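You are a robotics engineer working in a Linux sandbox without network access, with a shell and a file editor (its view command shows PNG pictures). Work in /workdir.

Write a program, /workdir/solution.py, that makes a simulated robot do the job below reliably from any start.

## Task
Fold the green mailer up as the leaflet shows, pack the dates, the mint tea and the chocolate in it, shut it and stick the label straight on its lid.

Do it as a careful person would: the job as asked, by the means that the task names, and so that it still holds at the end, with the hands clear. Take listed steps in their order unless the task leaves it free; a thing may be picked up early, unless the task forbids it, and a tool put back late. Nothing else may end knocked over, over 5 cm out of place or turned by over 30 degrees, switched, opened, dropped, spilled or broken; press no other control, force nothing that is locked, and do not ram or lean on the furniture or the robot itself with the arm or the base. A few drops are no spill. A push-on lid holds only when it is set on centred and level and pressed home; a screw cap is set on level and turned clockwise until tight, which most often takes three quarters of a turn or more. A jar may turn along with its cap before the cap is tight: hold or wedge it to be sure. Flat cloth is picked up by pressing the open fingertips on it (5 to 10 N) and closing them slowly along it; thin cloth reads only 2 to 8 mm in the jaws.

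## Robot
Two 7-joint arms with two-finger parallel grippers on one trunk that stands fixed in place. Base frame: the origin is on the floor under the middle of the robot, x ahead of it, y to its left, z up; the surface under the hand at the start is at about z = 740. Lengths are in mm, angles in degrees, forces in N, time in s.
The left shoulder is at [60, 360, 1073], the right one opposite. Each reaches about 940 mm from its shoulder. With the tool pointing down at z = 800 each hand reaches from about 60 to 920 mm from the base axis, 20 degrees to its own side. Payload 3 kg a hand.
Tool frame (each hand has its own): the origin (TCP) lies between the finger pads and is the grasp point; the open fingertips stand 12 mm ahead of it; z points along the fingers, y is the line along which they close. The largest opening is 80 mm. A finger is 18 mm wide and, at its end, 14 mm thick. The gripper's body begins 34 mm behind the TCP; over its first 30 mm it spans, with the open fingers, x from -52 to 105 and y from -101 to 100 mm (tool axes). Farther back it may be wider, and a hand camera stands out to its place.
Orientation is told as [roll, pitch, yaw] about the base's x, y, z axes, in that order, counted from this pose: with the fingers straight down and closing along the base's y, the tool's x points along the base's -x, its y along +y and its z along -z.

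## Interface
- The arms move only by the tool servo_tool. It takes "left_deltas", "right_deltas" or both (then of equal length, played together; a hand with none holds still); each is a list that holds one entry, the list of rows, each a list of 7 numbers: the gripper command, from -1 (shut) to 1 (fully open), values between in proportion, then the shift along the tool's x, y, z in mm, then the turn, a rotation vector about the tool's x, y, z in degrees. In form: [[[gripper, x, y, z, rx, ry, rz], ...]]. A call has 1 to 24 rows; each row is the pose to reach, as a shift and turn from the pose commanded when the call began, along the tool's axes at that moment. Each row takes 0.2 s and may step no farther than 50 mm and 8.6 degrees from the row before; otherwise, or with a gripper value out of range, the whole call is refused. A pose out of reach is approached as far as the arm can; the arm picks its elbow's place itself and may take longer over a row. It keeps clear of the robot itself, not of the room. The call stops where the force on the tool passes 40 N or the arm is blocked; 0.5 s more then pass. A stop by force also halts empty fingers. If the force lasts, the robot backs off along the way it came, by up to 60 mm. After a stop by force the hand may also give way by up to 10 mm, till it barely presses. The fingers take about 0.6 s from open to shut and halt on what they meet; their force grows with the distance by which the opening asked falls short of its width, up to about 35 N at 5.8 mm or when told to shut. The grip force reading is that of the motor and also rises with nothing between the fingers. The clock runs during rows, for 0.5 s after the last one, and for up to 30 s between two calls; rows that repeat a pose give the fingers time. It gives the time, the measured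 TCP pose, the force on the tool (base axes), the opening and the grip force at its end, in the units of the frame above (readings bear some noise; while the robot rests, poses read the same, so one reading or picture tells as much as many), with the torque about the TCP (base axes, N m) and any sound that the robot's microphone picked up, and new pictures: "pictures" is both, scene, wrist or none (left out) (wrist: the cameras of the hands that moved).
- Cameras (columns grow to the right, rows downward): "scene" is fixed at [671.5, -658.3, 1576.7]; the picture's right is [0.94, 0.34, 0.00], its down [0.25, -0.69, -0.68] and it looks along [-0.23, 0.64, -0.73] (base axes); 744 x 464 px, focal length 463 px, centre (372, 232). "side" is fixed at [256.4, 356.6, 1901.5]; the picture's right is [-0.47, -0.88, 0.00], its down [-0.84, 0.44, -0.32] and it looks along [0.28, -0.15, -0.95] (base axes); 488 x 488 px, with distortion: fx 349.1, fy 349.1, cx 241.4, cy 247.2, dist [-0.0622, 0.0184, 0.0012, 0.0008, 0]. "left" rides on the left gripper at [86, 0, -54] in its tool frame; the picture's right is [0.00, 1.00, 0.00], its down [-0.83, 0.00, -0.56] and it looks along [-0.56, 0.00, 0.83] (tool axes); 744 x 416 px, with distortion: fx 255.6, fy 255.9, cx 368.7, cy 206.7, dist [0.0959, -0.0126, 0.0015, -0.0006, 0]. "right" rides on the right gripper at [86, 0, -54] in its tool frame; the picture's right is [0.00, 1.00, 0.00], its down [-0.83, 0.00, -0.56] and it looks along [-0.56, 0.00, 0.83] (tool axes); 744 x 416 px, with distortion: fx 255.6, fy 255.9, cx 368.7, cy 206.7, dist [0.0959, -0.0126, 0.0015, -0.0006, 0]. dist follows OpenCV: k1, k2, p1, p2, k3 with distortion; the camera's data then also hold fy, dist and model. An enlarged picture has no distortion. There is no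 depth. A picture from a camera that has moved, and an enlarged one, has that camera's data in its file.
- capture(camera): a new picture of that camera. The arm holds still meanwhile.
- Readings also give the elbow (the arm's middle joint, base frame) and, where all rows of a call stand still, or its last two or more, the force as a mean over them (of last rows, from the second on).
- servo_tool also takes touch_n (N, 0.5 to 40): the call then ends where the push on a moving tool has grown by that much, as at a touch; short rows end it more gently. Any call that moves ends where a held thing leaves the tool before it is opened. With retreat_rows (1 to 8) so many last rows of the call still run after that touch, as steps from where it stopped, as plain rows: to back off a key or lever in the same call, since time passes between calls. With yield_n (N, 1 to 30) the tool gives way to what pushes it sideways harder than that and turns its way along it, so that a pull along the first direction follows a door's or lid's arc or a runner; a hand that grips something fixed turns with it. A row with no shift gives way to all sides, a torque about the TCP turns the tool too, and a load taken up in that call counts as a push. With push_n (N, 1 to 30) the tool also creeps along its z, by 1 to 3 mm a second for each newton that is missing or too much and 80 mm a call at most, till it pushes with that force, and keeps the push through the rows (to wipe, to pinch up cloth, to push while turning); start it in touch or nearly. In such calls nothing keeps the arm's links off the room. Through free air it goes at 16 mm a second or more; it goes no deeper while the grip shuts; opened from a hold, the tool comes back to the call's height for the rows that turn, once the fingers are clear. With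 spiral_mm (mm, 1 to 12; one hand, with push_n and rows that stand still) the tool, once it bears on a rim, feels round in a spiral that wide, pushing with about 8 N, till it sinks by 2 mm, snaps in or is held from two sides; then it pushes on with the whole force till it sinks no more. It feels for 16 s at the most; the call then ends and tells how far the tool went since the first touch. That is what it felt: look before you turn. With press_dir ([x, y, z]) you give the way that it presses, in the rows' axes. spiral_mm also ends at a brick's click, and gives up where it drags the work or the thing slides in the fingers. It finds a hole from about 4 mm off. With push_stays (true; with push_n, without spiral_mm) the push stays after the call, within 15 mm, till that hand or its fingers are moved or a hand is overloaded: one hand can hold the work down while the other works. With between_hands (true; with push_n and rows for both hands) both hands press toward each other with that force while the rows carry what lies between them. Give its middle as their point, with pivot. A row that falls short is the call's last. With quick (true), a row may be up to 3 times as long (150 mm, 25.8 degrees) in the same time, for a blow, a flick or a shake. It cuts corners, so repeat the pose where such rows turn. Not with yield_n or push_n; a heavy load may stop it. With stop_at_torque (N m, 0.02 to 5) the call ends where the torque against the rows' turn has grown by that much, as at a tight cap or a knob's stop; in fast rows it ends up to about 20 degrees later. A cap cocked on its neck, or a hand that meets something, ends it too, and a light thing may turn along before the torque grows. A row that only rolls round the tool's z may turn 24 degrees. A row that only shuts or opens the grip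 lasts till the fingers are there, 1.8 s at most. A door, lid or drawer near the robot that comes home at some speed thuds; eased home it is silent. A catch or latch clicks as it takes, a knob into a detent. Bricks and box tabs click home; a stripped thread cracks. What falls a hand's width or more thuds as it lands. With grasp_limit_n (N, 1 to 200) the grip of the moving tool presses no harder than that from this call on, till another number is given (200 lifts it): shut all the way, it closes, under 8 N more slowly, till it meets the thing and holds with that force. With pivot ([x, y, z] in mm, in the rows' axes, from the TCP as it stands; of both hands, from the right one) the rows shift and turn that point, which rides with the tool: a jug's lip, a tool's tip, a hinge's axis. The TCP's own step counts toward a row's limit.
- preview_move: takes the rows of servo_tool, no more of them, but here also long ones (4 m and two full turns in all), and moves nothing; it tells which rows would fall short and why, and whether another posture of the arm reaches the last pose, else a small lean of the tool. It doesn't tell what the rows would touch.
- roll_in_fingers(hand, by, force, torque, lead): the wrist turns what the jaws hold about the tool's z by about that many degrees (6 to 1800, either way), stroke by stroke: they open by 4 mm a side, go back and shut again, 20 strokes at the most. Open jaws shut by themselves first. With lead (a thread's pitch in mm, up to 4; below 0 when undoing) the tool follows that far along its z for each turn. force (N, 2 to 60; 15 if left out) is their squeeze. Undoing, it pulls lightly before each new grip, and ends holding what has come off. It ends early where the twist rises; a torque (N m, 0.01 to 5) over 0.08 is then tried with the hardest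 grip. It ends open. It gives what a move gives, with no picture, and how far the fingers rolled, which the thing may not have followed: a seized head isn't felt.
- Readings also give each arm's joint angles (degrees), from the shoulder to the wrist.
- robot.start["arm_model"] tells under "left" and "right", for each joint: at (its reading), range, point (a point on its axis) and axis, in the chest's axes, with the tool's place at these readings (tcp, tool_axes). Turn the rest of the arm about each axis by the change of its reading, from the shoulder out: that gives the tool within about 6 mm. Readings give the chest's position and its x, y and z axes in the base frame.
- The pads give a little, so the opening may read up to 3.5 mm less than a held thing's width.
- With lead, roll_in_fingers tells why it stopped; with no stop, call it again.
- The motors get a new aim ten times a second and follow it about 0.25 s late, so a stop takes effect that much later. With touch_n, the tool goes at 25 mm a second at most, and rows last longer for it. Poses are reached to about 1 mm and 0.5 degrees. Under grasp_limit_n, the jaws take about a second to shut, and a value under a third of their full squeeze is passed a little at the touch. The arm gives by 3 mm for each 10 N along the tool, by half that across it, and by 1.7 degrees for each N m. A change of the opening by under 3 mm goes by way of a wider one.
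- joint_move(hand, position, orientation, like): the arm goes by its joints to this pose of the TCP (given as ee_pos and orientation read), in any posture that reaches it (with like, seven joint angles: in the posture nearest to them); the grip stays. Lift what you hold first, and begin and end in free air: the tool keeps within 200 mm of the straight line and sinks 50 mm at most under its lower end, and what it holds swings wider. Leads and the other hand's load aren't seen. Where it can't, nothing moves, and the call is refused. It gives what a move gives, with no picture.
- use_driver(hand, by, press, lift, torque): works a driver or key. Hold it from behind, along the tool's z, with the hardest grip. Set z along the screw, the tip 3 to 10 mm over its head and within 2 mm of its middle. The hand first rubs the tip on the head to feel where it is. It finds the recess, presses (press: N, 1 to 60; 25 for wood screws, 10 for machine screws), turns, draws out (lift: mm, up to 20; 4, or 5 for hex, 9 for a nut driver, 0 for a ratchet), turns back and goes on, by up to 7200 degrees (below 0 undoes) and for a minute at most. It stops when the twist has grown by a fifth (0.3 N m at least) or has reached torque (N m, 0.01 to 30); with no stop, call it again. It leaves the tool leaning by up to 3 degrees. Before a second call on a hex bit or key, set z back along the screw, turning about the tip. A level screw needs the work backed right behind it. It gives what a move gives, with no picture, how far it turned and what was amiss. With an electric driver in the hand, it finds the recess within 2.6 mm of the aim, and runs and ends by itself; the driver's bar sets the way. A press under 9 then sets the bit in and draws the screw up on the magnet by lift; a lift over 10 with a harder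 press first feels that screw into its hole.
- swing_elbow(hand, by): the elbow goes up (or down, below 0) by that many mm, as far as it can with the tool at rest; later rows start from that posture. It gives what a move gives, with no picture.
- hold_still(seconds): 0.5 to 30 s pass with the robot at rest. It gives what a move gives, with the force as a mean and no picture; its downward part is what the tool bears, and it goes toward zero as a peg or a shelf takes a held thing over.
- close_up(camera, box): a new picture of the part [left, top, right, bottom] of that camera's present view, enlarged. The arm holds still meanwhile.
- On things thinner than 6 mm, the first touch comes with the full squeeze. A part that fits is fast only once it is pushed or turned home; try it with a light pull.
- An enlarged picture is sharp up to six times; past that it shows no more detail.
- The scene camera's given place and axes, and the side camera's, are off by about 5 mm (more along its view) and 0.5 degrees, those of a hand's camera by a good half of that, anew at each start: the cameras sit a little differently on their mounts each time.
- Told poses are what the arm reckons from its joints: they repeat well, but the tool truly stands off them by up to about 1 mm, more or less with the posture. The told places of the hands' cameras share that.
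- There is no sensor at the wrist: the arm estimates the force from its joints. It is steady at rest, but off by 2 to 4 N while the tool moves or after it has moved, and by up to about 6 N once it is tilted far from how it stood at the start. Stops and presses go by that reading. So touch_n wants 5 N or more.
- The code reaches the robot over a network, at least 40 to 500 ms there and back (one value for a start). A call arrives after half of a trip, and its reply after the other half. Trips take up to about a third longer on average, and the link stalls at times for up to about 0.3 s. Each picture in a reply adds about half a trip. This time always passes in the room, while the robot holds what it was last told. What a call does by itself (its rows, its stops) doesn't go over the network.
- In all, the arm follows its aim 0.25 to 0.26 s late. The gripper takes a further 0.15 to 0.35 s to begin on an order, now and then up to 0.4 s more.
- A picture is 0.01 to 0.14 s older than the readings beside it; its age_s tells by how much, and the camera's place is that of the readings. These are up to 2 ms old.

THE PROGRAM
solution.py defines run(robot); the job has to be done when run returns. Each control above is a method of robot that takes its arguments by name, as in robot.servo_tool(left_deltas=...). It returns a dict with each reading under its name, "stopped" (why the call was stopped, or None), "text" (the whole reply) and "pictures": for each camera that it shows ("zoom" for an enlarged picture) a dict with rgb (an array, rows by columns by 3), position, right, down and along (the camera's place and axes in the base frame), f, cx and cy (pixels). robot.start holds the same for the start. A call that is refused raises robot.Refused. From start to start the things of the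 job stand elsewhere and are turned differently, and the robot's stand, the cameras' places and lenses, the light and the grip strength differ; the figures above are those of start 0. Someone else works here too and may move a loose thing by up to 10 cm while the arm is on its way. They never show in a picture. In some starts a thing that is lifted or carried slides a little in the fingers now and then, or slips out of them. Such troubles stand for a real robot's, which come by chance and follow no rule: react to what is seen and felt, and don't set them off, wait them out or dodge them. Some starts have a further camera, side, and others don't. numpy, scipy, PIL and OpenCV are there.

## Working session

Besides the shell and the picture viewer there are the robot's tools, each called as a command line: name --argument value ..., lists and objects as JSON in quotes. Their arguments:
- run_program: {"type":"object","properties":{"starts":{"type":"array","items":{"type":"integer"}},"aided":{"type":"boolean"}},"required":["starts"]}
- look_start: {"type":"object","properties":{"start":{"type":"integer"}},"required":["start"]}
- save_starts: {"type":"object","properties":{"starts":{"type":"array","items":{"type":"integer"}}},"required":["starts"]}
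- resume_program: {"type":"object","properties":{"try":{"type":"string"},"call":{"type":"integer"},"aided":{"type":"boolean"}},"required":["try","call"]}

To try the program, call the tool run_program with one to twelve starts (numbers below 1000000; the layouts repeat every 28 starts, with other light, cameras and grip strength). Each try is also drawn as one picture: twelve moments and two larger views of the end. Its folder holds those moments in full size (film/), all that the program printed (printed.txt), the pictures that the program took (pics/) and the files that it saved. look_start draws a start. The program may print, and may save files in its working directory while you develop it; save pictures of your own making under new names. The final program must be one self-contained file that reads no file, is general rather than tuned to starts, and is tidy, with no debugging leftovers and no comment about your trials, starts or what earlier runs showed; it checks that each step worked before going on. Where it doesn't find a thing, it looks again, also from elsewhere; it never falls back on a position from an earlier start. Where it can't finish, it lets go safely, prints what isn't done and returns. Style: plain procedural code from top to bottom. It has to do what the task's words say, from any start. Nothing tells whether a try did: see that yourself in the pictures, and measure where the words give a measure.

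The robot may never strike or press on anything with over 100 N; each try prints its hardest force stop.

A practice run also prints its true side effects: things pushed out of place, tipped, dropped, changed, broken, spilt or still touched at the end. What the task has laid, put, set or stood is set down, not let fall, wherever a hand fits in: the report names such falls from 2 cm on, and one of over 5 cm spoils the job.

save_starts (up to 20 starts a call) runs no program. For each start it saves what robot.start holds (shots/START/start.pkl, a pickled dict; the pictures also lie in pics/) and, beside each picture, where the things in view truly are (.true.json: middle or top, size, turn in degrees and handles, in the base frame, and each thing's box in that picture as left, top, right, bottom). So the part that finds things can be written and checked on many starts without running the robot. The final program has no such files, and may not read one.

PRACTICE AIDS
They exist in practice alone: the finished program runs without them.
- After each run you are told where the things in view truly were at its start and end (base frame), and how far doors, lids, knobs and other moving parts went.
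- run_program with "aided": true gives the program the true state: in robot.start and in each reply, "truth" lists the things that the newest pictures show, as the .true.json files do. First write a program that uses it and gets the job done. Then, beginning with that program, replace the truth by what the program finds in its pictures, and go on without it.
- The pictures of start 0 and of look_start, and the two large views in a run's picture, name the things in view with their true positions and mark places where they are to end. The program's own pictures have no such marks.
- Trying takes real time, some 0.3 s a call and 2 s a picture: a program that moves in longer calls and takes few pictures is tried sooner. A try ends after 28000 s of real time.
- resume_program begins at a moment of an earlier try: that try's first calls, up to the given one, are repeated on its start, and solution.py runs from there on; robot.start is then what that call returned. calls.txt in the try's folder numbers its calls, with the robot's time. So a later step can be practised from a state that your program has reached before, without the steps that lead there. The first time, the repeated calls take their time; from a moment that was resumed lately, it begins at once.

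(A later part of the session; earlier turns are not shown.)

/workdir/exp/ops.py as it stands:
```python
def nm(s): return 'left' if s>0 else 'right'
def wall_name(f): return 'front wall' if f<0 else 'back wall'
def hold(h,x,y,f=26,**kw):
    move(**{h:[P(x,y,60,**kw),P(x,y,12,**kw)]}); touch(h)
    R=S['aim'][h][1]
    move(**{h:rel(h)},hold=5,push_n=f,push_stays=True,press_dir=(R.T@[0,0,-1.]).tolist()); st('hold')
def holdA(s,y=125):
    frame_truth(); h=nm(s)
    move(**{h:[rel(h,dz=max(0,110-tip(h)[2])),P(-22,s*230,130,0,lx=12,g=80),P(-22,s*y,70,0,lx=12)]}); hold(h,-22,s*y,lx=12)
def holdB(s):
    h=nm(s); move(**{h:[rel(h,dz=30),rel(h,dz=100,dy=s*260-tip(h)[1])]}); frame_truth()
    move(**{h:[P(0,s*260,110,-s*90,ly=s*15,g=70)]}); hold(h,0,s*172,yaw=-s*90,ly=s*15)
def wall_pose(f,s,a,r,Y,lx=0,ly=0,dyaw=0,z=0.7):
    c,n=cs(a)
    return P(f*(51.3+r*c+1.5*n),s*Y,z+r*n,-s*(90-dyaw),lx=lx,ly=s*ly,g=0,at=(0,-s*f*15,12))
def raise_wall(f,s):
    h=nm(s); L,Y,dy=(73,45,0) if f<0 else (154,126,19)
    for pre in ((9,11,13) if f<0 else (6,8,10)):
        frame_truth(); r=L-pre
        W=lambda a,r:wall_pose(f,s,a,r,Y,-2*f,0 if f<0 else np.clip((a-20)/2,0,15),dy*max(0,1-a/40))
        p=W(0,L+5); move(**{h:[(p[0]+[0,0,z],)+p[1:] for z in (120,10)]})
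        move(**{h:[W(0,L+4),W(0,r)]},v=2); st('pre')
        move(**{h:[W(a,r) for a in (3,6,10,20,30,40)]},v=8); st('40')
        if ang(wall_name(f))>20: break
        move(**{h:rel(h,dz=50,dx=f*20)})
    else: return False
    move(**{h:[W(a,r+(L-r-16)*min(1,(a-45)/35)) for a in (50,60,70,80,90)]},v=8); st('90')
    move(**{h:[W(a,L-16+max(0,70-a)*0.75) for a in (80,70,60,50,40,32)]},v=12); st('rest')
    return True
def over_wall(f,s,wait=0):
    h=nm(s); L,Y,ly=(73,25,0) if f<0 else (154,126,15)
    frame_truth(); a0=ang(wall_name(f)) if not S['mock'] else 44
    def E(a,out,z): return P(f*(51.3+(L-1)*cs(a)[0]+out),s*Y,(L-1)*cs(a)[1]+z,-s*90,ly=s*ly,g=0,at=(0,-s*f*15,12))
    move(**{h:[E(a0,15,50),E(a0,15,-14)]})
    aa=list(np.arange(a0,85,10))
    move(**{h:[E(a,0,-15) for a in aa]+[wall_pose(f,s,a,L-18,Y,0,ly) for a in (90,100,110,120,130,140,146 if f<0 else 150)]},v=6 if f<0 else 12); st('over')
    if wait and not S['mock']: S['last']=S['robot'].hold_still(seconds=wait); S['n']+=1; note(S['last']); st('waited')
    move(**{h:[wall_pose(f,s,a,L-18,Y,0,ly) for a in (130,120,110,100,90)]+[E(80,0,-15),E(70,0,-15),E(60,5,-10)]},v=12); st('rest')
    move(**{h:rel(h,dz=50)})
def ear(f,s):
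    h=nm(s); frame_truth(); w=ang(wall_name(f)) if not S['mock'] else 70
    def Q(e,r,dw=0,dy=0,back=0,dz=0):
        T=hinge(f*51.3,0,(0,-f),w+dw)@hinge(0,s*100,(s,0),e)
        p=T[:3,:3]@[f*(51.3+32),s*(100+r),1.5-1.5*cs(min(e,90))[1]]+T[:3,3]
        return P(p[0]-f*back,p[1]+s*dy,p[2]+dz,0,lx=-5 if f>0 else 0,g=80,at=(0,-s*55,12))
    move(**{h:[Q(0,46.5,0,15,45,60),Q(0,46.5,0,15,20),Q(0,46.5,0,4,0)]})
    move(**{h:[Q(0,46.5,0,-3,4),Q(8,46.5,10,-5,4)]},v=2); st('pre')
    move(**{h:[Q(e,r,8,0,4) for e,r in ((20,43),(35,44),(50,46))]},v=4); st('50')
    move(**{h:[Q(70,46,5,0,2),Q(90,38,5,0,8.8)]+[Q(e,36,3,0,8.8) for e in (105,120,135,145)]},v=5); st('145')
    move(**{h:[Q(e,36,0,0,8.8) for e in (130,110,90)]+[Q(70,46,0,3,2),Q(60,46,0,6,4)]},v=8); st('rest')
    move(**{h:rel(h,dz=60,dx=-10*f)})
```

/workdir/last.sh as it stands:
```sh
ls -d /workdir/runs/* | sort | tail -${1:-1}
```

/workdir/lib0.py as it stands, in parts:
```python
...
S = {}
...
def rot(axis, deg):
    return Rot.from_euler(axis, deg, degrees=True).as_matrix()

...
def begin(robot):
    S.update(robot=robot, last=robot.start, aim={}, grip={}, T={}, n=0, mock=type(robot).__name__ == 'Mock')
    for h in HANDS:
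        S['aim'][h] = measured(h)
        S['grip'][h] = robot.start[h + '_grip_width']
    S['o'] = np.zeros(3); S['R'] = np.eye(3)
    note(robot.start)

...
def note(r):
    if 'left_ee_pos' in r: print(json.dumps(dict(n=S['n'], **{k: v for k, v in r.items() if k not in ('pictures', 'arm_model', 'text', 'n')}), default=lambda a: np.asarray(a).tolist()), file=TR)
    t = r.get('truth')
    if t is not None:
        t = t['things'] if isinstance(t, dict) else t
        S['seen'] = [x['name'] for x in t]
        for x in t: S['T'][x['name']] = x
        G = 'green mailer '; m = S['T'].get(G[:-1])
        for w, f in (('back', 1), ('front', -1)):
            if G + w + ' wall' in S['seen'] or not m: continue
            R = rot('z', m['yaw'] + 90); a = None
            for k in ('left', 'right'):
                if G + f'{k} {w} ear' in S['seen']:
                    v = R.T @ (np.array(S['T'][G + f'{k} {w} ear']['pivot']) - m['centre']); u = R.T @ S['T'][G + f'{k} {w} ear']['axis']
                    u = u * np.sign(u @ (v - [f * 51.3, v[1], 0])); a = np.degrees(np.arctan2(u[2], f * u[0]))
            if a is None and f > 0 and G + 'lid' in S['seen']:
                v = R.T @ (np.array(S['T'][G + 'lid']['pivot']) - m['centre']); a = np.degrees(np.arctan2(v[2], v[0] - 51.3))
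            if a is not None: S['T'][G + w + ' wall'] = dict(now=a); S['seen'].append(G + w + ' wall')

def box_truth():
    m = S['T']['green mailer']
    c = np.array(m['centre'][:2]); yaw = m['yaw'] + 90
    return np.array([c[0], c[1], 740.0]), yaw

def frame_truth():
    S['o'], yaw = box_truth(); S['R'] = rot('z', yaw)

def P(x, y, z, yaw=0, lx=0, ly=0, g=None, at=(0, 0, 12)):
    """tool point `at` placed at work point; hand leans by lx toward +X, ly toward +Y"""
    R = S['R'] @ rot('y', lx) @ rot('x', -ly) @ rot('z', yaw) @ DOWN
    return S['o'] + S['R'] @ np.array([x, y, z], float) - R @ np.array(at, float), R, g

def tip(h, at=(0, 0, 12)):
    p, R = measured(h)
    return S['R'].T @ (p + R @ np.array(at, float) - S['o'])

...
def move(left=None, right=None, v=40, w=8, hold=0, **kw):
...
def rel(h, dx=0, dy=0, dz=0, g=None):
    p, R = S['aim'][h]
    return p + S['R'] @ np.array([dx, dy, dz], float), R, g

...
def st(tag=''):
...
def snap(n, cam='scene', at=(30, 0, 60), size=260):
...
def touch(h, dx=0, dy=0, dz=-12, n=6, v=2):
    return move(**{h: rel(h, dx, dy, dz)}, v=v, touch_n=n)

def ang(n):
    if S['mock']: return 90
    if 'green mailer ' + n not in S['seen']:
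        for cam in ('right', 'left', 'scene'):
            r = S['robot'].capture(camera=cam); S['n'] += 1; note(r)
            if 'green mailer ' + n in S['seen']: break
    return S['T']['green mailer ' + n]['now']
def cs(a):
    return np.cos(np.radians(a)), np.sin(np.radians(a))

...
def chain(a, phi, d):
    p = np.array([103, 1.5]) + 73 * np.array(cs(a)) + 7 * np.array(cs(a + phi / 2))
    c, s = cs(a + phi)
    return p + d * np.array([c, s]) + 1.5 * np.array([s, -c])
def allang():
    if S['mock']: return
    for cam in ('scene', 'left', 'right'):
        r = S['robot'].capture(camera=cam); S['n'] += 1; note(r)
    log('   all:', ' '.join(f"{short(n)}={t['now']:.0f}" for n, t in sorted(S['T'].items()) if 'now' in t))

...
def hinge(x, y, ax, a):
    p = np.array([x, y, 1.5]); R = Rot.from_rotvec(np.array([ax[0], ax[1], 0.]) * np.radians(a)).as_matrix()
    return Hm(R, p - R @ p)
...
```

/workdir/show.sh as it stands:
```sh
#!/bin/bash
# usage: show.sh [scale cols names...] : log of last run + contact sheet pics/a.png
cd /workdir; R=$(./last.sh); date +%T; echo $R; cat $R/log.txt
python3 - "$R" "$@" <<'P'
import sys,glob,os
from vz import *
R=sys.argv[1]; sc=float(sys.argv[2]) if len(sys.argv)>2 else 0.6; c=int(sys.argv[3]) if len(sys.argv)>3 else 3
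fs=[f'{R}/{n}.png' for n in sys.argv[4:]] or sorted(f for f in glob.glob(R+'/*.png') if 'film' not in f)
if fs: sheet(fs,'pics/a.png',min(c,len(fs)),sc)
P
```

run_program --starts '[5]' --aided true

```text
start 5: the program ran to its end; ended at 169 s after 55 calls; force stops 2, the hardest at 44 N; side effects: parcel label is still touched; parcel right dust is still touched; parcel right back ear is still touched; picture: runs/026_start5/film.png
truly, at the start (base frame, mm): green mailer middle [445.0, 16.0, 741.0], turned -88.0 degrees; dates middle [592.0, 603.0, 757.0], turned -13.0 degrees; green mailer inside top [449.0, 16.0, 743.0], turned -88.0 degrees; mint tea middle [573.0, 520.0, 757.0], turned -13.0 degrees; chocolate middle [553.0, 438.0, 757.0], turned -13.0 degrees; label middle [482.0, -319.0, 815.0], turned -104.0 degrees; green mailer back wall middle [533.0, 19.0, 741.0], turned to -0.0 degrees (shut 90.0, open 0.0); green mailer lid middle [619.0, 22.0, 741.0], turned to -0.0 degrees (shut 90.0, open 0.0); green mailer right back ear middle [535.0, -104.0, 741.0], turned to 0.0 degrees (shut 90.0, open 0.0); green mailer right lid wing middle [622.0, -97.0, 741.0], turned to 0.0 degrees (shut 90.0, open 0.0); green mailer left back ear middle [527.0, 142.0, 741.0], turned to 0.0 degrees (shut 90.0, open 0.0); green mailer right outer wall middle [449.0, -124.0, 741.0], turned to -0.0 degrees (shut 90.0, open 0.0); green mailer left lid wing middle [614.0, 141.0, 741.0], turned to 0.0 degrees (shut 90.0, open 0.0); green mailer front wall middle [357.0, 13.0, 741.0], turned to -0.0 degrees (shut 90.0, open 0.0); green mailer left outer wall middle [440.0, 156.0, 741.0], turned to -0.0 degrees (shut 90.0, open 0.0); green mailer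 tuck flap middle [702.0, 25.0, 741.0], turned to -0.0 degrees (shut 90.0, open 0.0)
truly, at the end (base frame, mm): green mailer middle [409.0, -65.0, 741.0], turned -88.0 degrees; dates middle [592.0, 603.0, 757.0], turned -13.0 degrees; green mailer inside top [413.0, -65.0, 743.0], turned -88.0 degrees; mint tea middle [573.0, 520.0, 757.0], turned -13.0 degrees; chocolate middle [553.0, 438.0, 757.0], turned -13.0 degrees; label middle [482.0, -321.0, 805.0], turned -104.0 degrees; green mailer right back ear middle [440.0, -187.0, 766.0], turned to -0.7 degrees (shut 90.0, open 0.0); green mailer right outer wall middle [414.0, -205.0, 741.0], turned to 0.0 degrees (shut 90.0, open 0.0); green mailer left inner wall middle [401.0, 154.0, 742.0], turned to 0.1 degrees (shut 90.0, open 0.0); green mailer right wall top middle [415.0, -245.0, 742.0], turned to 0.4 degrees (shut 90.0, open 0.0); green mailer left wall top middle [403.0, 115.0, 742.0], turned to -0.1 degrees (shut 90.0, open 0.0); green mailer back wall middle [434.0, -64.0, 767.0], turned to 136.2 degrees (shut 90.0, open 0.0); green mailer right lid wing middle [381.0, -164.0, 838.0], turned to -76.4 degrees (shut 90.0, open 0.0); green mailer right front ear middle [349.0, -190.0, 774.0], turned to -0.9 degrees (shut 90.0, open 0.0); green mailer right inner wall middle [416.0, -284.0, 742.0], turned to 0.4 degrees (shut 90.0, open 0.0); green mailer left back ear middle [432.0, 59.0, 766.0], turned to -2.3 degrees (shut 90.0, open 0.0)
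truly, parts that move: green mailer back wall turns from 90 (shut) to 0 (open) degrees: -0 at the start, -0 to 136.2 on the way, 136.2 at the end; green mailer lid turns from 90 (shut) to 0 (open) degrees: -0 at the start, -0 to 28.4 on the way, 19.1 at the end; green mailer right back ear turns from 90 (shut) to 0 (open) degrees: 0 at the start, -1 to 0.2 on the way, -0.7 at the end; green mailer right lid wing turns from 90 (shut) to 0 (open) degrees: 0 at the start, -77.8 to 4 on the way, -76.4 at the end; green mailer left back ear turns from 90 (shut) to 0 (open) degrees: 0 at the start, -3.2 to 1.4 on the way, -2.3 at the end; green mailer right outer wall turns from 90 (shut) to 0 (open) degrees: -0 at the start, -1.5 to 0.7 on the way, 0 at the end; green mailer left lid wing turns from 90 (shut) to 0 (open) degrees: 0 at the start, 0 to 37.6 on the way, 26.9 at the end; green mailer front wall turns from 90 (shut) to 0 (open) degrees: -0 at the start, -0 to 142.1 on the way, 82.5 at the end
```

```bash
cd /workdir && ./show.sh 1
```

```text
12:22:41
/workdir/runs/026_start5
[5] hold t=12 L[99.8,199.8,200.2] F[0,0,0] g0 R[-21.5,-125.0,5.0] F[-8,-5,26] g80 box[0,0,1] y-88 t0
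[7] pre t=18 L[215.6,133.3,2.0] F[4,3,0] g0 box[-1,1,1] y-88 t0
[8] 40 t=22 L[182.3,128.3,97.3] F[6,4,-1] g0 BW=30 LLW=11 L=13
[9] 90 t=27 L[67.7,125.7,139.6] F[1,0,-1] g0 BW=12 LLW=4
[10] rest t=31 L[208.3,127.6,89.4] F[0,-2,0] g0 L=9
[13] pre t=41 L[-132.9,46.4,1.8] F[-8,3,1] g0 R[-18.0,-125.6,4.7] F[-3,-4,25] g80 box[4,0,1] y-89 t0
[14] 40 t=43 L[-116.6,45.1,42.9] F[2,1,-2] g0 box[7,0,1] y-89 t0 FW=7
[17] pre t=51 L[-132.5,46.4,0.5] F[-10,2,2] g0 R[-20.0,-125.5,4.6] F[5,-5,26] g80 box[4,-1,1] y-90 t0 FW=6
[18] 40 t=53 L[-116.8,45.6,40.3] F[-4,2,-4] g0 R[-20.0,-125.6,4.6] F[1,-4,28] g80 FW=39
[19] 90 t=56 L[-68.5,44.5,59.4] F[-3,-2,3] g0 FW=84
[20] rest t=59 L[-139.6,45.0,47.2] F[0,0,1] g0 FW=40
[26] hold t=72 L[-145.4,43.4,117.1] F[0,0,-1] g0 R[-0.2,-171.9,5.3] F[-5,-2,26] g70 box[-2,0,2] y-90 t0
[29] over t=81 L[-22.9,24.5,36.4] F[-6,2,11] g0 R[2.2,-171.9,5.3] F[-5,-3,27] g70 box[1,0,1] y-90 t0 FW=140 LFE=-4 RFE=-4
[30] waited t=102 L[-22.1,24.5,34.9] F[-2,0,8] g0 R[2.4,-171.8,5.3] F[-5,-1,24] g70 box[2,0,1] y-90 t0 FW=142 LFE=-12 RFE=-12
[31] rest t=105 L[-107.4,24.7,52.5] F[2,1,-3] g0 R[2.5,-171.8,5.2] F[-5,-5,26] g70 FW=85 LFE=-1 RFE=-1
[36] over t=122 L[-51.2,126.3,71.8] F[1,3,14] g0 R[1.6,-171.7,5.3] F[-2,-2,27] g70 box[-1,0,2] y-90 t0 BW=131 FW=83 LLW=16 RLW=-7
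[37] rest t=128 L[147.1,126.4,122.1] F[1,0,0] g0 BW=128 RLW=-1
[41] pre t=140 L[-42.2,198.2,32.8] F[-3,9,1] g79 R[3.0,-172.9,5.3] F[-2,-8,27] g70 box[1,-1,2] y-90 t0 FW=74 LFE=-3 LLW=34
[42] 50 t=142 L[-15.4,191.3,32.7] F[-5,18,2] g78 R[5.4,-177.3,5.3] F[-2,-14,28] g70 box[15,-6,5] y-94 t1 FW=68 LFE=-5 LLW=38
   ! 43 stopped in row 7 (left hand): the force on the tool passed its limit at 44 N (the readings are from after the stop); the commanded pose is now the measured one
[43] 145 t=144 L[-6.6,171.4,36.5] F[0,1,-2] g80 R[6.1,-180.3,5.6] F[2,-5,6] g70 box[9,-19,2] y-94 t0 BW=126 FW=66 LFE=-0 LLW=37 RFE=1
[44] rest t=148 L[-13.2,186.9,39.6] F[2,-1,0] g80 box[-4,-24,2] y-90 t0 FW=68 RLW=2
[47] pre t=156 L[22.6,200.5,22.8] F[5,7,9] g79 R[10.1,-155.6,5.5] F[0,-4,6] g70 box[-2,0,2] y-90 t0 BW=135 RLW=-6
   ! 48 stopped in row 7 (left hand): the force on the tool passed its limit at 40 N (the readings are from after the stop); the commanded pose is now the measured one
[48] 50 t=158 L[14.4,196.8,19.2] F[2,4,3] g79 R[9.5,-158.1,6.0] F[-1,-7,3] g70 box[-12,-7,2] y-88 t0 BW=128 RLW=-7
[49] 145 t=162 L[5.9,135.7,9.5] F[5,24,-1] g77 R[9.5,-162.0,9.1] F[-1,-21,11] g70 box[-37,-64,2] y-90 t0 BW=136 FW=69 LBE=-3 RFE=-1 RLW=-78
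[50] rest t=166 L[-3.6,185.5,4.4] F[0,-3,2] g80 R[9.5,-156.9,8.5] F[-2,-5,11] g70 box[-40,-57,1] y-88 t0 LBE=-2 RLW=-77
   all: BW=136 FW=69 LBE=-2 LFE=-0 LIW=0 LLW=27 LOW=-0 LWT=-0 L=19 RBE=-1 RFE=-1 RIW=0 RLW=-76 ROW=0 RWT=0 TF=-0
```

```bash
cd /workdir
cat > exp/e14.py <<'E'
def dwell(t):
    while t>0 and not S['mock']: S['last']=S['robot'].hold_still(seconds=min(t,30)); S['n']+=1; note(S['last']); t-=30
def run(robot):
    begin(robot); frame_truth(); s=1; h=nm(s); f=-1; L=73; Y=45
    def E(a,out,z): return P(f*(51.3+(L-1)*cs(a)[0]+out),s*Y,(L-1)*cs(a)[1]+z,-s*90,g=0,at=(0,-s*f*15,12))
    move(**{h:[E(40,15,-14)]})
    for t in (0,5,15,60):
        move(**{h:[E(a,0,-15) for a in (40,50,60,70,80)]+[wall_pose(f,s,a,L-18,Y) for a in (90,98)]},v=10); dwell(t); st(f'held {t}')
        move(**{h:[E(a,0,-15) for a in (80,70,60,50,40)]+[E(40,10,-15)]},v=10); st('rest')
    dwell(30); st('later')
E
cat lib0.py exp/ops.py exp/e14.py > solution.py
```

```text
(no output)
```

resume_program --try "026_start5" --call 20 --aided true

```text
start 5: the program ran to its end; ended at 199 s after 14 calls; force stops 0; side effects: parcel is still touched; parcel right side is still touched; parcel right roll is still touched; picture: runs/027_start5/film.png
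truly, at the start (base frame, mm): green mailer middle [445.0, 16.0, 741.0], turned -88.0 degrees; dates middle [592.0, 603.0, 757.0], turned -13.0 degrees; green mailer inside top [449.0, 16.0, 743.0], turned -88.0 degrees; mint tea middle [573.0, 520.0, 757.0], turned -13.0 degrees; chocolate middle [553.0, 438.0, 757.0], turned -13.0 degrees; label middle [482.0, -319.0, 815.0], turned -104.0 degrees; green mailer back wall middle [533.0, 19.0, 741.0], turned to -0.0 degrees (shut 90.0, open 0.0); green mailer lid middle [619.0, 22.0, 741.0], turned to -0.0 degrees (shut 90.0, open 0.0); green mailer right back ear middle [535.0, -104.0, 741.0], turned to 0.0 degrees (shut 90.0, open 0.0); green mailer right lid wing middle [622.0, -97.0, 741.0], turned to 0.0 degrees (shut 90.0, open 0.0); green mailer left back ear middle [527.0, 142.0, 741.0], turned to 0.0 degrees (shut 90.0, open 0.0); green mailer right outer wall middle [449.0, -124.0, 741.0], turned to -0.0 degrees (shut 90.0, open 0.0); green mailer left lid wing middle [614.0, 141.0, 741.0], turned to 0.0 degrees (shut 90.0, open 0.0); green mailer front wall middle [357.0, 13.0, 741.0], turned to -0.0 degrees (shut 90.0, open 0.0); green mailer left outer wall middle [440.0, 156.0, 741.0], turned to -0.0 degrees (shut 90.0, open 0.0); green mailer tuck flap middle [702.0, 25.0, 741.0], turned to -0.0 degrees (shut 90.0, open 0.0)
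truly, at the end (base frame, mm): green mailer middle [454.0, 17.0, 741.0], turned -90.0 degrees; dates middle [592.0, 603.0, 757.0], turned -13.0 degrees; green mailer inside top [458.0, 17.0, 743.0], turned -90.0 degrees; mint tea middle [573.0, 520.0, 757.0], turned -13.0 degrees; chocolate middle [553.0, 438.0, 757.0], turned -13.0 degrees; label middle [482.0, -319.0, 815.0], turned -104.0 degrees; green mailer right outer wall middle [454.0, -123.0, 741.0], turned to -0.0 degrees (shut 90.0, open 0.0); green mailer right front ear middle [382.0, -106.0, 770.0], turned to 0.1 degrees (shut 90.0, open 0.0); green mailer right wall top middle [454.0, -163.0, 741.0], turned to 0.5 degrees (shut 90.0, open 0.0); green mailer front wall middle [382.0, 17.0, 771.0], turned to 55.4 degrees (shut 90.0, open 0.0); green mailer right inner wall middle [454.0, -202.0, 742.0], turned to -0.0 degrees (shut 90.0, open 0.0); green mailer left front ear middle [382.0, 140.0, 770.0], turned to 0.0 degrees (shut 90.0, open 0.0); green mailer right back ear middle [539.0, -106.0, 749.0], turned to 0.2 degrees (shut 90.0, open 0.0); green mailer back wall middle [541.0, 17.0, 749.0], turned to 12.5 degrees (shut 90.0, open 0.0); green mailer left outer wall middle [454.0, 157.0, 742.0], turned to -0.0 degrees (shut 90.0, open 0.0); green mailer right lid wing middle [622.0, -102.0, 776.0], turned to -0.0 degrees (shut 90.0, open 0.0)
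truly, parts that move: green mailer back wall turns from 90 (shut) to 0 (open) degrees: -0 at the start, -0 to 12.5 on the way, 12.5 at the end; green mailer lid turns from 90 (shut) to 0 (open) degrees: -0 at the start, -0 to 12.8 on the way, 9.4 at the end; green mailer right back ear turns from 90 (shut) to 0 (open) degrees: 0 at the start, 0 to 0.2 on the way, 0.2 at the end; green mailer right lid wing turns from 90 (shut) to 0 (open) degrees: 0 at the start, 0 to 0 on the way, -0 at the end; green mailer left back ear turns from 90 (shut) to 0 (open) degrees: 0 at the start, 0 to 0 on the way, -0 at the end; green mailer right outer wall turns from 90 (shut) to 0 (open) degrees: -0 at the start, -0 to 0.5 on the way, -0 at the end; green mailer left lid wing turns from 90 (shut) to 0 (open) degrees: 0 at the start, 0 to 11.2 on the way, 4 at the end; green mailer front wall turns from 90 (shut) to 0 (open) degrees: -0 at the start, -0 to 95.9 on the way, 55.4 at the end
```

```bash
cd /workdir && ./show.sh 1
```

```text
12:30:31
/workdir/runs/027_start5
[2] held 0 t=64 L[-61.2,44.5,56.5] F[-4,0,4] g0 R[-21.8,-124.8,4.7] F[1,-3,27] g80 box[0,0,1] y-90 t0 BW=12 FW=95
[3] rest t=67 L[-131.8,44.8,31.1] F[2,-1,-1] g0 FW=46
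[5] held 5 t=76 L[-61.3,44.7,56.0] F[-2,-1,2] g0 box[0,1,1] y-90 t0 FW=95
[6] rest t=78 L[-131.0,45.4,31.0] F[2,0,0] g0 FW=54
[8] held 15 t=97 L[-61.1,44.7,55.9] F[-2,0,0] g0 FW=96
[9] rest t=100 L[-131.5,45.2,31.7] F[1,-1,0] g0 FW=55
[12] held 60 t=165 L[-61.1,45.0,55.6] F[-1,2,2] g0 FW=96
[13] rest t=168 L[-132.3,45.4,30.9] F[0,-1,0] g0 FW=56
[14] later t=199
```

```bash
cd /workdir && python3 - <<'E'
s=open('exp/ops.py').read()
a=s.index('def holdB'); b=s.index('def ear(')
s=s[:a]+'''def holdB(s):
    h=nm(s); move(**{h:[rel(h,dz=30),rel(h,dz=100,dy=s*260-tip(h)[1])]}); frame_truth()
    move(**{h:[P(0,s*260,110,-s*90,ly=s*8,g=70)]}); hold(h,0,s*212,yaw=-s*90,ly=s*8)
def dwell(t):
    if not S['mock']: S['last']=S['robot'].hold_still(seconds=t); S['n']+=1; note(S['last'])
def drag(h,x,y,yaw,X=30,Y=0):
    frame_truth(); move(**{h:[P(X,Y,60,g=80),P(X,Y,10)]}); touch(h)
    S['o']=np.array([x,y,740.]); S['R']=rot('z',yaw); z=tip(h)[2]
    move(**{h:P(X,Y,z)},v=3,w=1.5,push_n=6); move(**{h:rel(h,dz=60)}); st('dragged')
def wall_pose(f,s,a,r,Y,lx=0,ly=0,dyaw=0,z=0.7):
    c,n=cs(a)
    return P(f*(51.3+r*c+1.5*n),s*Y,z+r*n,-s*(90-dyaw),lx=lx,ly=s*ly,g=0,at=(0,-s*f*15,12))
def raise_wall(f,s):
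    h=nm(s); L,Y,dy=(73,45,0) if f<0 else (154,126,19)
    for pre in ((11,13,15) if f<0 else (6,8,10)):
        frame_truth(); r=L-pre
        W=lambda a,r,z=0.7:wall_pose(f,s,a,r,Y,-2*f,0,dy,z)
        p=W(0,L+5); move(**{h:[(p[0]+[0,0,z],)+p[1:] for z in (120,10)]})
        move(**{h:[W(0,L+4),W(0,r,-0.3)]},v=2); st('pre')
        move(**{h:[W(a,r) for a in (3,6,10,20,30,40,50)]},v=8); dwell(2); st('50')
        move(**{h:[W(40,r+pre/2),W(30,L),W(20,L+2),W(20,L+15)]},v=10); st('rest')
        if ang(wall_name(f))>12: return True
        move(**{h:rel(h,dz=50)})
def over_wall(f,s):
    h=nm(s); L,Y=(73,25) if f<0 else (238.7,0)
    frame_truth(); a0=ang(wall_name(f)) if not S['mock'] else 24
    if f>0 and not S['mock']: a0+=ang('lid')*0.7
    def E(a,out,z): return P(f*(51.3+(L-1)*cs(a)[0]+out),s*Y,(L-1)*cs(a)[1]+z,-s*90,g=0,at=(0,-s*f*15,12))
    move(**{h:[E(a0,12,50),E(a0,12,-14)]})
    aa=list(np.arange(a0,85,10))
    move(**{h:[E(a,-4 if a<60 else 0,-15) for a in aa]+[wall_pose(f,s,a,L-18,Y) for a in (90,100,110,120,130,140,146 if f<0 else 156)]},v=6 if f<0 else 13); st('over')
    dwell(5); st('waited')
    move(**{h:[wall_pose(f,s,a,L-18,Y) for a in (140,130,120,110,100,90)]+[E(80,0,-15),E(72,5,-15)]},v=13.5); st('rest')
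    move(**{h:rel(h,dz=40)})
'''+s[b:]
s=s.replace("v=5); st('145')","v=5); dwell(4); st('145')")
open('exp/ops.py','w').write(s)
E
cat > exp/e15.py <<'E'
def run(robot):
    begin(robot); frame_truth(); s=1; h=nm(s)
    move(**{nm(-s):P(0,-s*100,200,0,g=80),h:P(150,s*300,200,-s*90,g=0)},v=50,w=8.5)
    drag(nm(-s),455,80,0)
    holdA(-s)
    if not raise_wall(1,s): return
    move(**{h:[rel(h,dz=100,dy=s*60),P(-110,s*60,150,-s*90)]})
    if not raise_wall(-1,s): return
    move(**{h:rel(h,dz=70)})
    holdB(-s)
    over_wall(-1,s)
    move(**{h:[P(-50,0,160,-s*90),P(250,0,170,-s*90)]})
    over_wall(1,s)
    move(**{h:[P(100,s*270,260,-s*90),P(-30,s*230,150,0,g=80)]})
    ear(-1,s); ear(1,s); allang(); snap('a')
E
cat lib0.py exp/ops.py exp/e15.py > solution.py && python3 mock.py 5
```

```text
calls 49 time 148
```

run_program --starts '[5]' --aided true

```text
start 5: the program ran to its end; ended at 194 s after 66 calls; force stops 0; side effects: parcel label is still touched; parcel right inner is still touched; picture: runs/028_start5/film.png
truly, at the start (base frame, mm): green mailer middle [445.0, 16.0, 741.0], turned -88.0 degrees; dates middle [592.0, 603.0, 757.0], turned -13.0 degrees; green mailer inside top [449.0, 16.0, 743.0], turned -88.0 degrees; mint tea middle [573.0, 520.0, 757.0], turned -13.0 degrees; chocolate middle [553.0, 438.0, 757.0], turned -13.0 degrees; label middle [482.0, -319.0, 815.0], turned -104.0 degrees; green mailer back wall middle [533.0, 19.0, 741.0], turned to -0.0 degrees (shut 90.0, open 0.0); green mailer lid middle [619.0, 22.0, 741.0], turned to -0.0 degrees (shut 90.0, open 0.0); green mailer right back ear middle [535.0, -104.0, 741.0], turned to 0.0 degrees (shut 90.0, open 0.0); green mailer right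 lid wing middle [622.0, -97.0, 741.0], turned to 0.0 degrees (shut 90.0, open 0.0); green mailer left back ear middle [527.0, 142.0, 741.0], turned to 0.0 degrees (shut 90.0, open 0.0); green mailer right outer wall middle [449.0, -124.0, 741.0], turned to -0.0 degrees (shut 90.0, open 0.0); green mailer left lid wing middle [614.0, 141.0, 741.0], turned to 0.0 degrees (shut 90.0, open 0.0); green mailer front wall middle [357.0, 13.0, 741.0], turned to -0.0 degrees (shut 90.0, open 0.0); green mailer left outer wall middle [440.0, 156.0, 741.0], turned to -0.0 degrees (shut 90.0, open 0.0); green mailer tuck flap middle [702.0, 25.0, 741.0], turned to -0.0 degrees (shut 90.0, open 0.0)
truly, at the end (base frame, mm): green mailer middle [461.0, 32.0, 742.0], turned -90.0 degrees; dates middle [592.0, 603.0, 757.0], turned -13.0 degrees; green mailer inside top [465.0, 32.0, 743.0], turned -90.0 degrees; mint tea middle [573.0, 520.0, 757.0], turned -13.0 degrees; chocolate middle [553.0, 438.0, 757.0], turned -13.0 degrees; label middle [482.0, -322.0, 804.0], turned -104.0 degrees; green mailer right inner wall middle [462.0, -187.0, 741.0], turned to 0.6 degrees (shut 90.0, open 0.0); green mailer right wall top middle [462.0, -148.0, 741.0], turned to -0.5 degrees (shut 90.0, open 0.0); green mailer right outer wall middle [461.0, -108.0, 742.0], turned to -0.0 degrees (shut 90.0, open 0.0); green mailer left lid wing middle [530.0, 151.0, 862.0], turned to -0.2 degrees (shut 90.0, open 0.0); green mailer right back ear middle [521.0, -91.0, 776.0], turned to -1.2 degrees (shut 90.0, open 0.0); green mailer left wall top middle [460.0, 212.0, 742.0], turned to -0.0 degrees (shut 90.0, open 0.0); green mailer left back ear middle [508.0, 152.0, 778.0], turned to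 30.2 degrees (shut 90.0, open 0.0); green mailer right front ear middle [396.0, -91.0, 774.0], turned to -1.0 degrees (shut 90.0, open 0.0); green mailer left front ear middle [416.0, 137.0, 782.0], turned to 76.4 degrees (shut 90.0, open 0.0); green mailer left inner wall middle [460.0, 251.0, 742.0], turned to -0.0 degrees (shut 90.0, open 0.0)
truly, parts that move: green mailer back wall turns from 90 (shut) to 0 (open) degrees: -0 at the start, -0 to 14.3 on the way, 14.3 at the end; green mailer lid turns from 90 (shut) to 0 (open) degrees: -0 at the start, -1.9 to 23.5 on the way, 10.7 at the end; green mailer right back ear turns from 90 (shut) to 0 (open) degrees: 0 at the start, -5.6 to 0.6 on the way, -1.2 at the end; green mailer right lid wing turns from 90 (shut) to 0 (open) degrees: 0 at the start, 0 to 0 on the way, 0 at the end; green mailer left back ear turns from 90 (shut) to 0 (open) degrees: 0 at the start, -1.3 to 43.7 on the way, 30.2 at the end; green mailer right outer wall turns from 90 (shut) to 0 (open) degrees: -0 at the start, -0 to 0.4 on the way, -0 at the end; green mailer left lid wing turns from 90 (shut) to 0 (open) degrees: 0 at the start, -1.8 to 13.3 on the way, -0.2 at the end; green mailer front wall turns from 90 (shut) to 0 (open) degrees: -0 at the start, -0 to 135.2 on the way, 71.7 at the end
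```

```bash
cd /workdir && ./show.sh 1
```

```text
12:38:45
/workdir/runs/028_start5
[5] dragged t=15 L[129.4,241.3,200.1] F[2,-1,-1] g0 R[29.8,0.7,61.5] F[0,0,0] g80 box[-5,-48,2] y-89 t0
[9] hold t=25 L[138.9,286.9,200.5] F[1,-1,-1] g0 R[-22.8,-125.0,4.8] F[-8,-6,27] g80
[11] pre t=31 L[215.2,133.2,1.5] F[6,2,-2] g0 box[-1,1,1] y-88 t0
[13] 50 t=39 L[162.3,132.6,116.7] F[7,1,0] g0 BW=39 LLW=13 L=12
[14] rest t=42 L[223.9,131.2,58.9] F[-1,0,0] g0 BW=11 LLW=0 L=-1
[17] pre t=49 L[215.5,135.8,2.8] F[15,8,1] g0 box[-4,0,1] y-86 t0 LLW=-2
[19] 50 t=57 L[160.0,131.2,113.3] F[3,1,-3] g0 box[-3,0,1] y-86 t0 BW=43 LLW=7 L=8
[20] rest t=60 L[223.9,131.4,59.0] F[1,1,0] g0 R[-22.4,-124.7,4.9] F[-4,-5,27] g80 box[-3,0,1] y-87 t0 BW=14 LLW=1 L=-1
[23] pre t=70 L[-132.8,46.7,1.2] F[-8,4,0] g0 R[-19.7,-124.5,4.8] F[-1,-4,25] g80 box[4,0,1] y-88 t0
[25] 50 t=75 L[-110.9,47.0,48.7] F[-9,5,2] g0 R[-18.2,-124.6,4.7] F[0,-4,27] g80 box[8,0,1] y-89 t0 FW=40
[26] rest t=78 L[-149.8,44.6,32.1] F[1,-1,-1] g0 FW=18
[32] hold t=91 L[-159.4,39.5,102.9] F[-1,1,-2] g0 R[0.4,-212.0,4.2] F[-8,-2,25] g70 box[-1,0,2] y-88 t0
[35] over t=101 L[-21.7,24.8,34.9] F[-2,0,7] g0 R[0.1,-211.7,3.9] F[-1,-1,26] g70 box[11,0,1] y-91 t0 FW=135
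[36] waited t=107
[37] rest t=109 L[-94.0,24.8,54.9] F[1,-1,-1] g0 FW=78
[43] over t=129 L[-135.2,-0.1,92.5] F[2,0,3] g0 R[-2.9,-211.6,3.9] F[-1,-2,26] g70 box[-2,0,2] y-90 t0 BW=139 FW=72 L=24 RBE=-5 TF=6
[44] waited t=135 RBE=-6
[46] rest t=142 L[145.0,1.5,211.5] F[1,-1,0] g0 BW=80 L=11 RBE=-1 TF=2
[50] pre t=155 L[-46.0,200.2,36.3] F[1,15,4] g78 R[-0.6,-212.3,4.2] F[1,-6,24] g70 box[-1,-1,2] y-89 t0 FW=78 LFE=13
[51] 50 t=157 L[-20.6,186.9,40.8] F[0,3,2] g79 box[-2,-1,2] y-89 t0 FW=80 LFE=44
[53] 145 t=166 L[-30.4,127.0,39.0] F[1,1,1] g80 box[-3,-1,2] y-89 t0 FW=68 LFE=133
[54] rest t=169 L[-21.6,185.8,45.4] F[0,-2,-3] g80 R[-0.7,-212.2,4.2] F[-2,-5,29] g70 FW=67 LFE=76
[57] pre t=176 L[40.7,199.3,36.1] F[4,4,5] g79 BW=78 LBE=11 LLW=-0
[58] 50 t=179 L[12.3,186.9,36.2] F[-1,3,2] g79 BW=86 LBE=44
[60] 145 t=187 L[23.6,127.1,36.7] F[1,-1,-2] g80 box[3,0,2] y-90 t0 BW=78 LBE=30
[61] rest t=190 L[12.9,185.9,41.3] F[1,-1,-1] g80
   all: BW=78 FW=67 LBE=30 LFE=76 LIW=-0 LLW=-0 LOW=0 LWT=-0 L=11 RBE=-1 RFE=-1 RIW=1 RLW=0 ROW=-0 RWT=-0 TF=2
```

View /workdir/runs/028_start5/film.png

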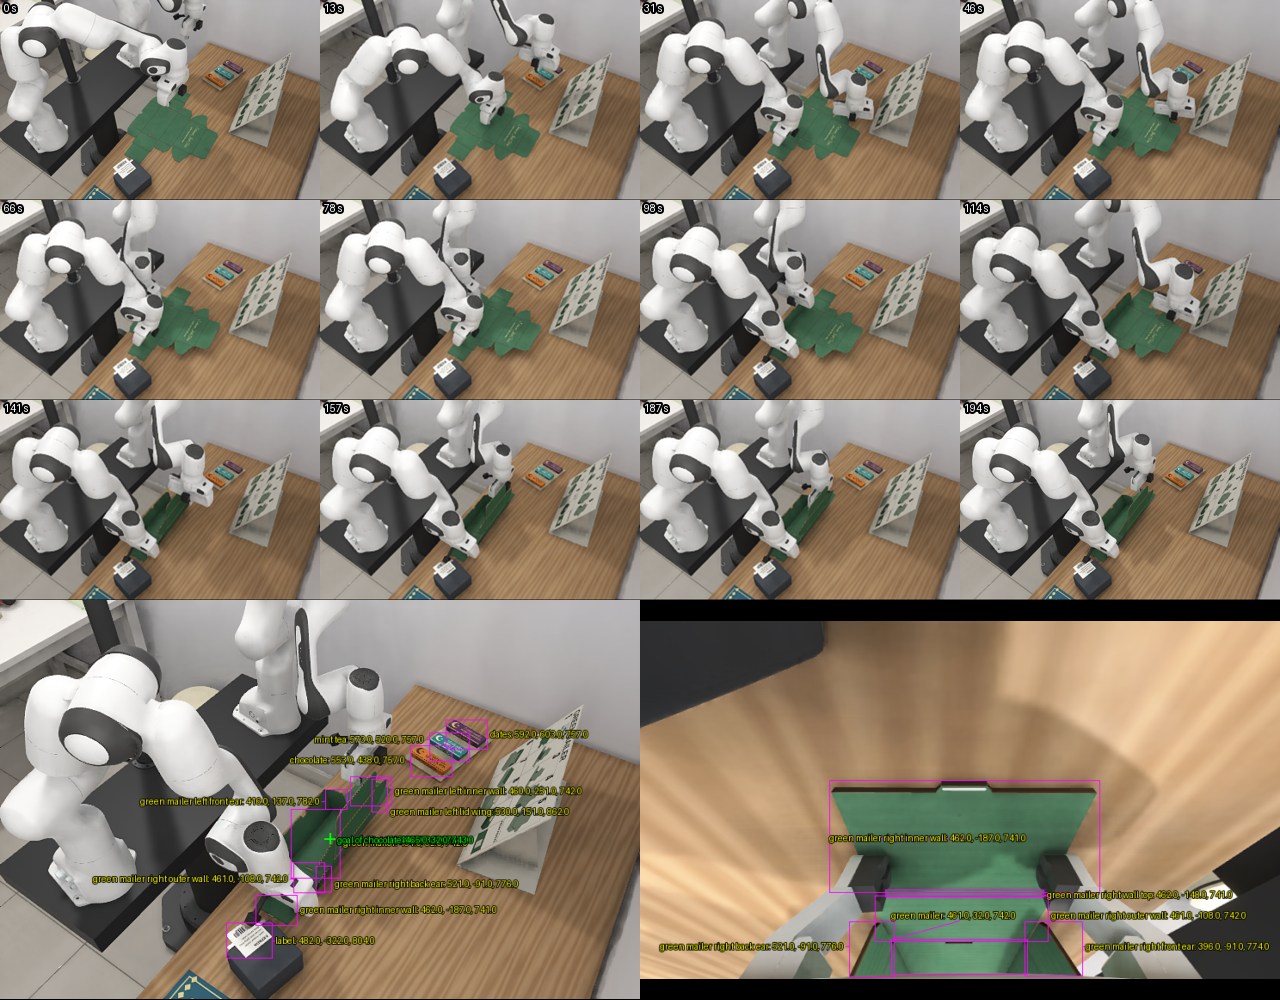

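```bash
cd /workdir
python3 - <<'E'
s=open('exp/ops.py').read()
b=s.index('def ear(')
s=s[:b]+'''def ear(f,s):
    h=nm(s); frame_truth(); w=ang(wall_name(f)) if not S['mock'] else 80
    def Q(e,r,w,dy=0,back=-3,dz=0):
        T=hinge(f*51.3,0,(0,-f),w)@hinge(0,s*100,(s,0),e)
        p=T[:3,:3]@[f*(51.3+30),s*(100+r),1.5-1.5*cs(min(e,90))[1]]+T[:3,3]
        return P(p[0]-f*back,p[1]+s*dy,p[2]+dz,0,lx=-3 if f>0 else 0,g=80,at=(0,-s*55,12))
    move(**{h:[Q(0,46.5,w,15,45,60),Q(0,46.5,w,15,20),Q(0,46.5,w,4)]})
    move(**{h:[Q(0,46.5,w,-3),Q(8,46.5,w+6,-5)]},v=2); st('pre')
    move(**{h:[Q(e,r,87) for e,r in ((20,43),(35,44),(50,46),(70,46.5),(90,46.5))]},v=4); st('90')
    move(**{h:[Q(e,r,87,0,8.8) for e,r in ((105,35),(120,35),(138,36))]},v=5); dwell(4); st('over')
    move(**{h:[Q(e,36,w,0,8.8) for e in (120,105,90)]+[Q(60,46,w,6,4)]},v=8); st('rest')
    move(**{h:rel(h,dz=60,dx=-10*f)})
def roll(s):
    h=nm(s); frame_truth()
    def F(u,z,ly=-2,g=80): return P(-18,s*u,z,0,ly=s*ly,g=g,at=(0,-s*55,12))
    def A(a,r,ly=-2): return F(103+r*cs(a)[0]+1.5*cs(a)[1],0.7+r*cs(a)[1],ly)
    for pre in (4,6,8):
        move(**{h:[F(259,100),F(259,10)]})
        move(**{h:[F(258,.7),F(253-pre,.7)]},v=2); st('pre')
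        move(**{h:[A(a,150-pre) for a in (3,6,10,20,30,40)]},v=8); st('40')
        if ang(h+' outer wall')>20: break
        frame_truth()
    else: return False
    move(**{h:[A(a,r) for a,r in ((50,146),(60,145),(70,142),(80,136),(90,130))]},v=8); st('90'); snap('a')
    for pp in ((15,30),(45,60),(75,90),(105,)):
        move(**{h:[F(*chain(91,p,50),0) for p in pp]},v=5); st(f'phi{pp[-1]}')
    snap('b')
    def G(z,g,u=100,l=0): return P(-12,s*u,z,0,ly=s*l,g=g)
    for z,g in ((55,78),(45,66),(38,50),(34,35),(34,20),(34,0)):
        move(**{h:G(z,g)},v=4,hold=2); st(f'g{g}')
    move(**{h:G(34,40)},hold=3); st('open')
    move(**{h:G(130,40)},v=15); st('up'); allang(); snap('c'); snap('d',h)
'''
open('exp/ops.py','w').write(s)
s=open('lib0.py').read()
s=s.replace("""            if a is not None: S['T'][G + w""","""            if a is not None: S['T'][G + w""")
s=s.replace("""
def box_truth""","""        for k, sg in (('left', 1), ('right', -1)):
            if G + k + ' outer wall' in S['seen'] or not m: continue
            for c in (' inner wall', ' wall top'):
                if G + k + c in S['seen']:
                    v = rot('z', m['yaw'] + 90).T @ (np.array(S['T'][G + k + c]['pivot']) - m['centre'])
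                    S['T'][G + k + ' outer wall'] = dict(now=np.degrees(np.arctan2(v[2], sg * v[1] - 103))); S['seen'].append(G + k + ' outer wall')

def box_truth""")
open('lib0.py','w').write(s)
E
cat > exp/e16.py <<'E'
def run(robot):
    begin(robot); frame_truth(); s=1; h=nm(s)
    move(**{h:[rel(h,dz=60),P(-100,0,270,-s*90),P(-110,25,150,-s*90)]})
    over_wall(-1,s)
    move(**{h:[P(-70,s*200,150,-s*90),P(-30,s*230,150,0,g=80)]})
    ear(-1,s); ear(1,s); allang()
    k=nm(-s); move(**{k:[rel(k,dz=130),P(-22,-s*230,130,0,lx=12,g=80)]})
    holdA(-s)
    roll(s)
E
cat lib0.py exp/ops.py exp/e16.py > solution.py && python3 mock.py 028:46
```

```text
31 line [286, 271]  arms(22.7, 'body', 'plug', 5)
32 line [286, 271]  arms(23.0, 'body', 'plug', 0)
33 line [286, 275]  arms(21.0, 'body', 'plug', 4)
34 line [286, 275]  arms(21.1, 'body', 'plug', 0)
35 line [286, 275]  arms(21.2, 'body', 'plug', 0)
36 line [286, 275]  arms(21.4, 'body', 'plug', 0)
37 line [286, 275]  arms(21.4, 'body', 'plug', 0)
38 line [286, 275]  arms(21.4, 'body', 'plug', 0)
39 line [286, 276]  arms(21.4, 'body', 'plug', 0)
40 line [286, 277]  arms(21.0, 'body', 'plug', 2)
calls 40 time 104
```

resume_program --try "028_start5" --call 46 --aided true

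```text
start 5: the program ran to its end; ended at 272 s after 56 calls; force stops 0; side effects: parcel is still touched; parcel right side is still touched; parcel right roll is still touched; picture: runs/029_start5/film.png
truly, at the start (base frame, mm): green mailer middle [445.0, 16.0, 741.0], turned -88.0 degrees; dates middle [592.0, 603.0, 757.0], turned -13.0 degrees; green mailer inside top [449.0, 16.0, 743.0], turned -88.0 degrees; mint tea middle [573.0, 520.0, 757.0], turned -13.0 degrees; chocolate middle [553.0, 438.0, 757.0], turned -13.0 degrees; label middle [482.0, -319.0, 815.0], turned -104.0 degrees; green mailer back wall middle [533.0, 19.0, 741.0], turned to -0.0 degrees (shut 90.0, open 0.0); green mailer lid middle [619.0, 22.0, 741.0], turned to -0.0 degrees (shut 90.0, open 0.0); green mailer right back ear middle [535.0, -104.0, 741.0], turned to 0.0 degrees (shut 90.0, open 0.0); green mailer right lid wing middle [622.0, -97.0, 741.0], turned to 0.0 degrees (shut 90.0, open 0.0); green mailer left back ear middle [527.0, 142.0, 741.0], turned to 0.0 degrees (shut 90.0, open 0.0); green mailer right outer wall middle [449.0, -124.0, 741.0], turned to -0.0 degrees (shut 90.0, open 0.0); green mailer left lid wing middle [614.0, 141.0, 741.0], turned to 0.0 degrees (shut 90.0, open 0.0); green mailer front wall middle [357.0, 13.0, 741.0], turned to -0.0 degrees (shut 90.0, open 0.0); green mailer left outer wall middle [440.0, 156.0, 741.0], turned to -0.0 degrees (shut 90.0, open 0.0); green mailer tuck flap middle [702.0, 25.0, 741.0], turned to -0.0 degrees (shut 90.0, open 0.0)
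truly, at the end (base frame, mm): green mailer middle [468.0, 31.0, 741.0], turned -91.0 degrees; dates middle [592.0, 603.0, 757.0], turned -13.0 degrees; green mailer inside top [472.0, 31.0, 743.0], turned -91.0 degrees; mint tea middle [573.0, 520.0, 757.0], turned -13.0 degrees; chocolate middle [553.0, 438.0, 757.0], turned -13.0 degrees; label middle [482.0, -320.0, 815.0], turned -104.0 degrees; green mailer right outer wall middle [464.0, -109.0, 741.0], turned to -0.0 degrees (shut 90.0, open 0.0); green mailer right front ear middle [406.0, -90.0, 776.0], turned to -0.8 degrees (shut 90.0, open 0.0); green mailer right wall top middle [464.0, -149.0, 741.0], turned to 0.5 degrees (shut 90.0, open 0.0); green mailer left inner wall middle [470.0, 150.0, 822.0], turned to 59.2 degrees (shut 90.0, open 0.0); green mailer right back ear middle [529.0, -93.0, 774.0], turned to -1.1 degrees (shut 90.0, open 0.0); green mailer right inner wall middle [463.0, -187.0, 742.0], turned to 0.4 degrees (shut 90.0, open 0.0); green mailer left wall top middle [471.0, 181.0, 801.0], turned to 41.5 degrees (shut 90.0, open 0.0); green mailer left lid wing middle [556.0, 148.0, 858.0], turned to -0.3 degrees (shut 90.0, open 0.0); green mailer left front ear middle [433.0, 137.0, 780.0], turned to 76.9 degrees (shut 90.0, open 0.0); green mailer left back ear middle [513.0, 138.0, 782.0], turned to 70.6 degrees (shut 90.0, open 0.0)
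truly, parts that move: green mailer back wall turns from 90 (shut) to 0 (open) degrees: -0 at the start, -0 to 80.1 on the way, 74.4 at the end; green mailer lid turns from 90 (shut) to 0 (open) degrees: -0 at the start, -1.9 to 23.5 on the way, 10.2 at the end; green mailer right back ear turns from 90 (shut) to 0 (open) degrees: 0 at the start, -5.6 to 0.6 on the way, -1.1 at the end; green mailer right lid wing turns from 90 (shut) to 0 (open) degrees: 0 at the start, 0 to 0 on the way, 0 at the end; green mailer left back ear turns from 90 (shut) to 0 (open) degrees: 0 at the start, -1.4 to 122.2 on the way, 70.6 at the end; green mailer right outer wall turns from 90 (shut) to 0 (open) degrees: -0 at the start, -0 to 0.4 on the way, -0 at the end; green mailer left lid wing turns from 90 (shut) to 0 (open) degrees: 0 at the start, -1.8 to 13.3 on the way, -0.3 at the end; green mailer front wall turns from 90 (shut) to 0 (open) degrees: -0 at the start, -0 to 142.7 on the way, 81.1 at the end
```

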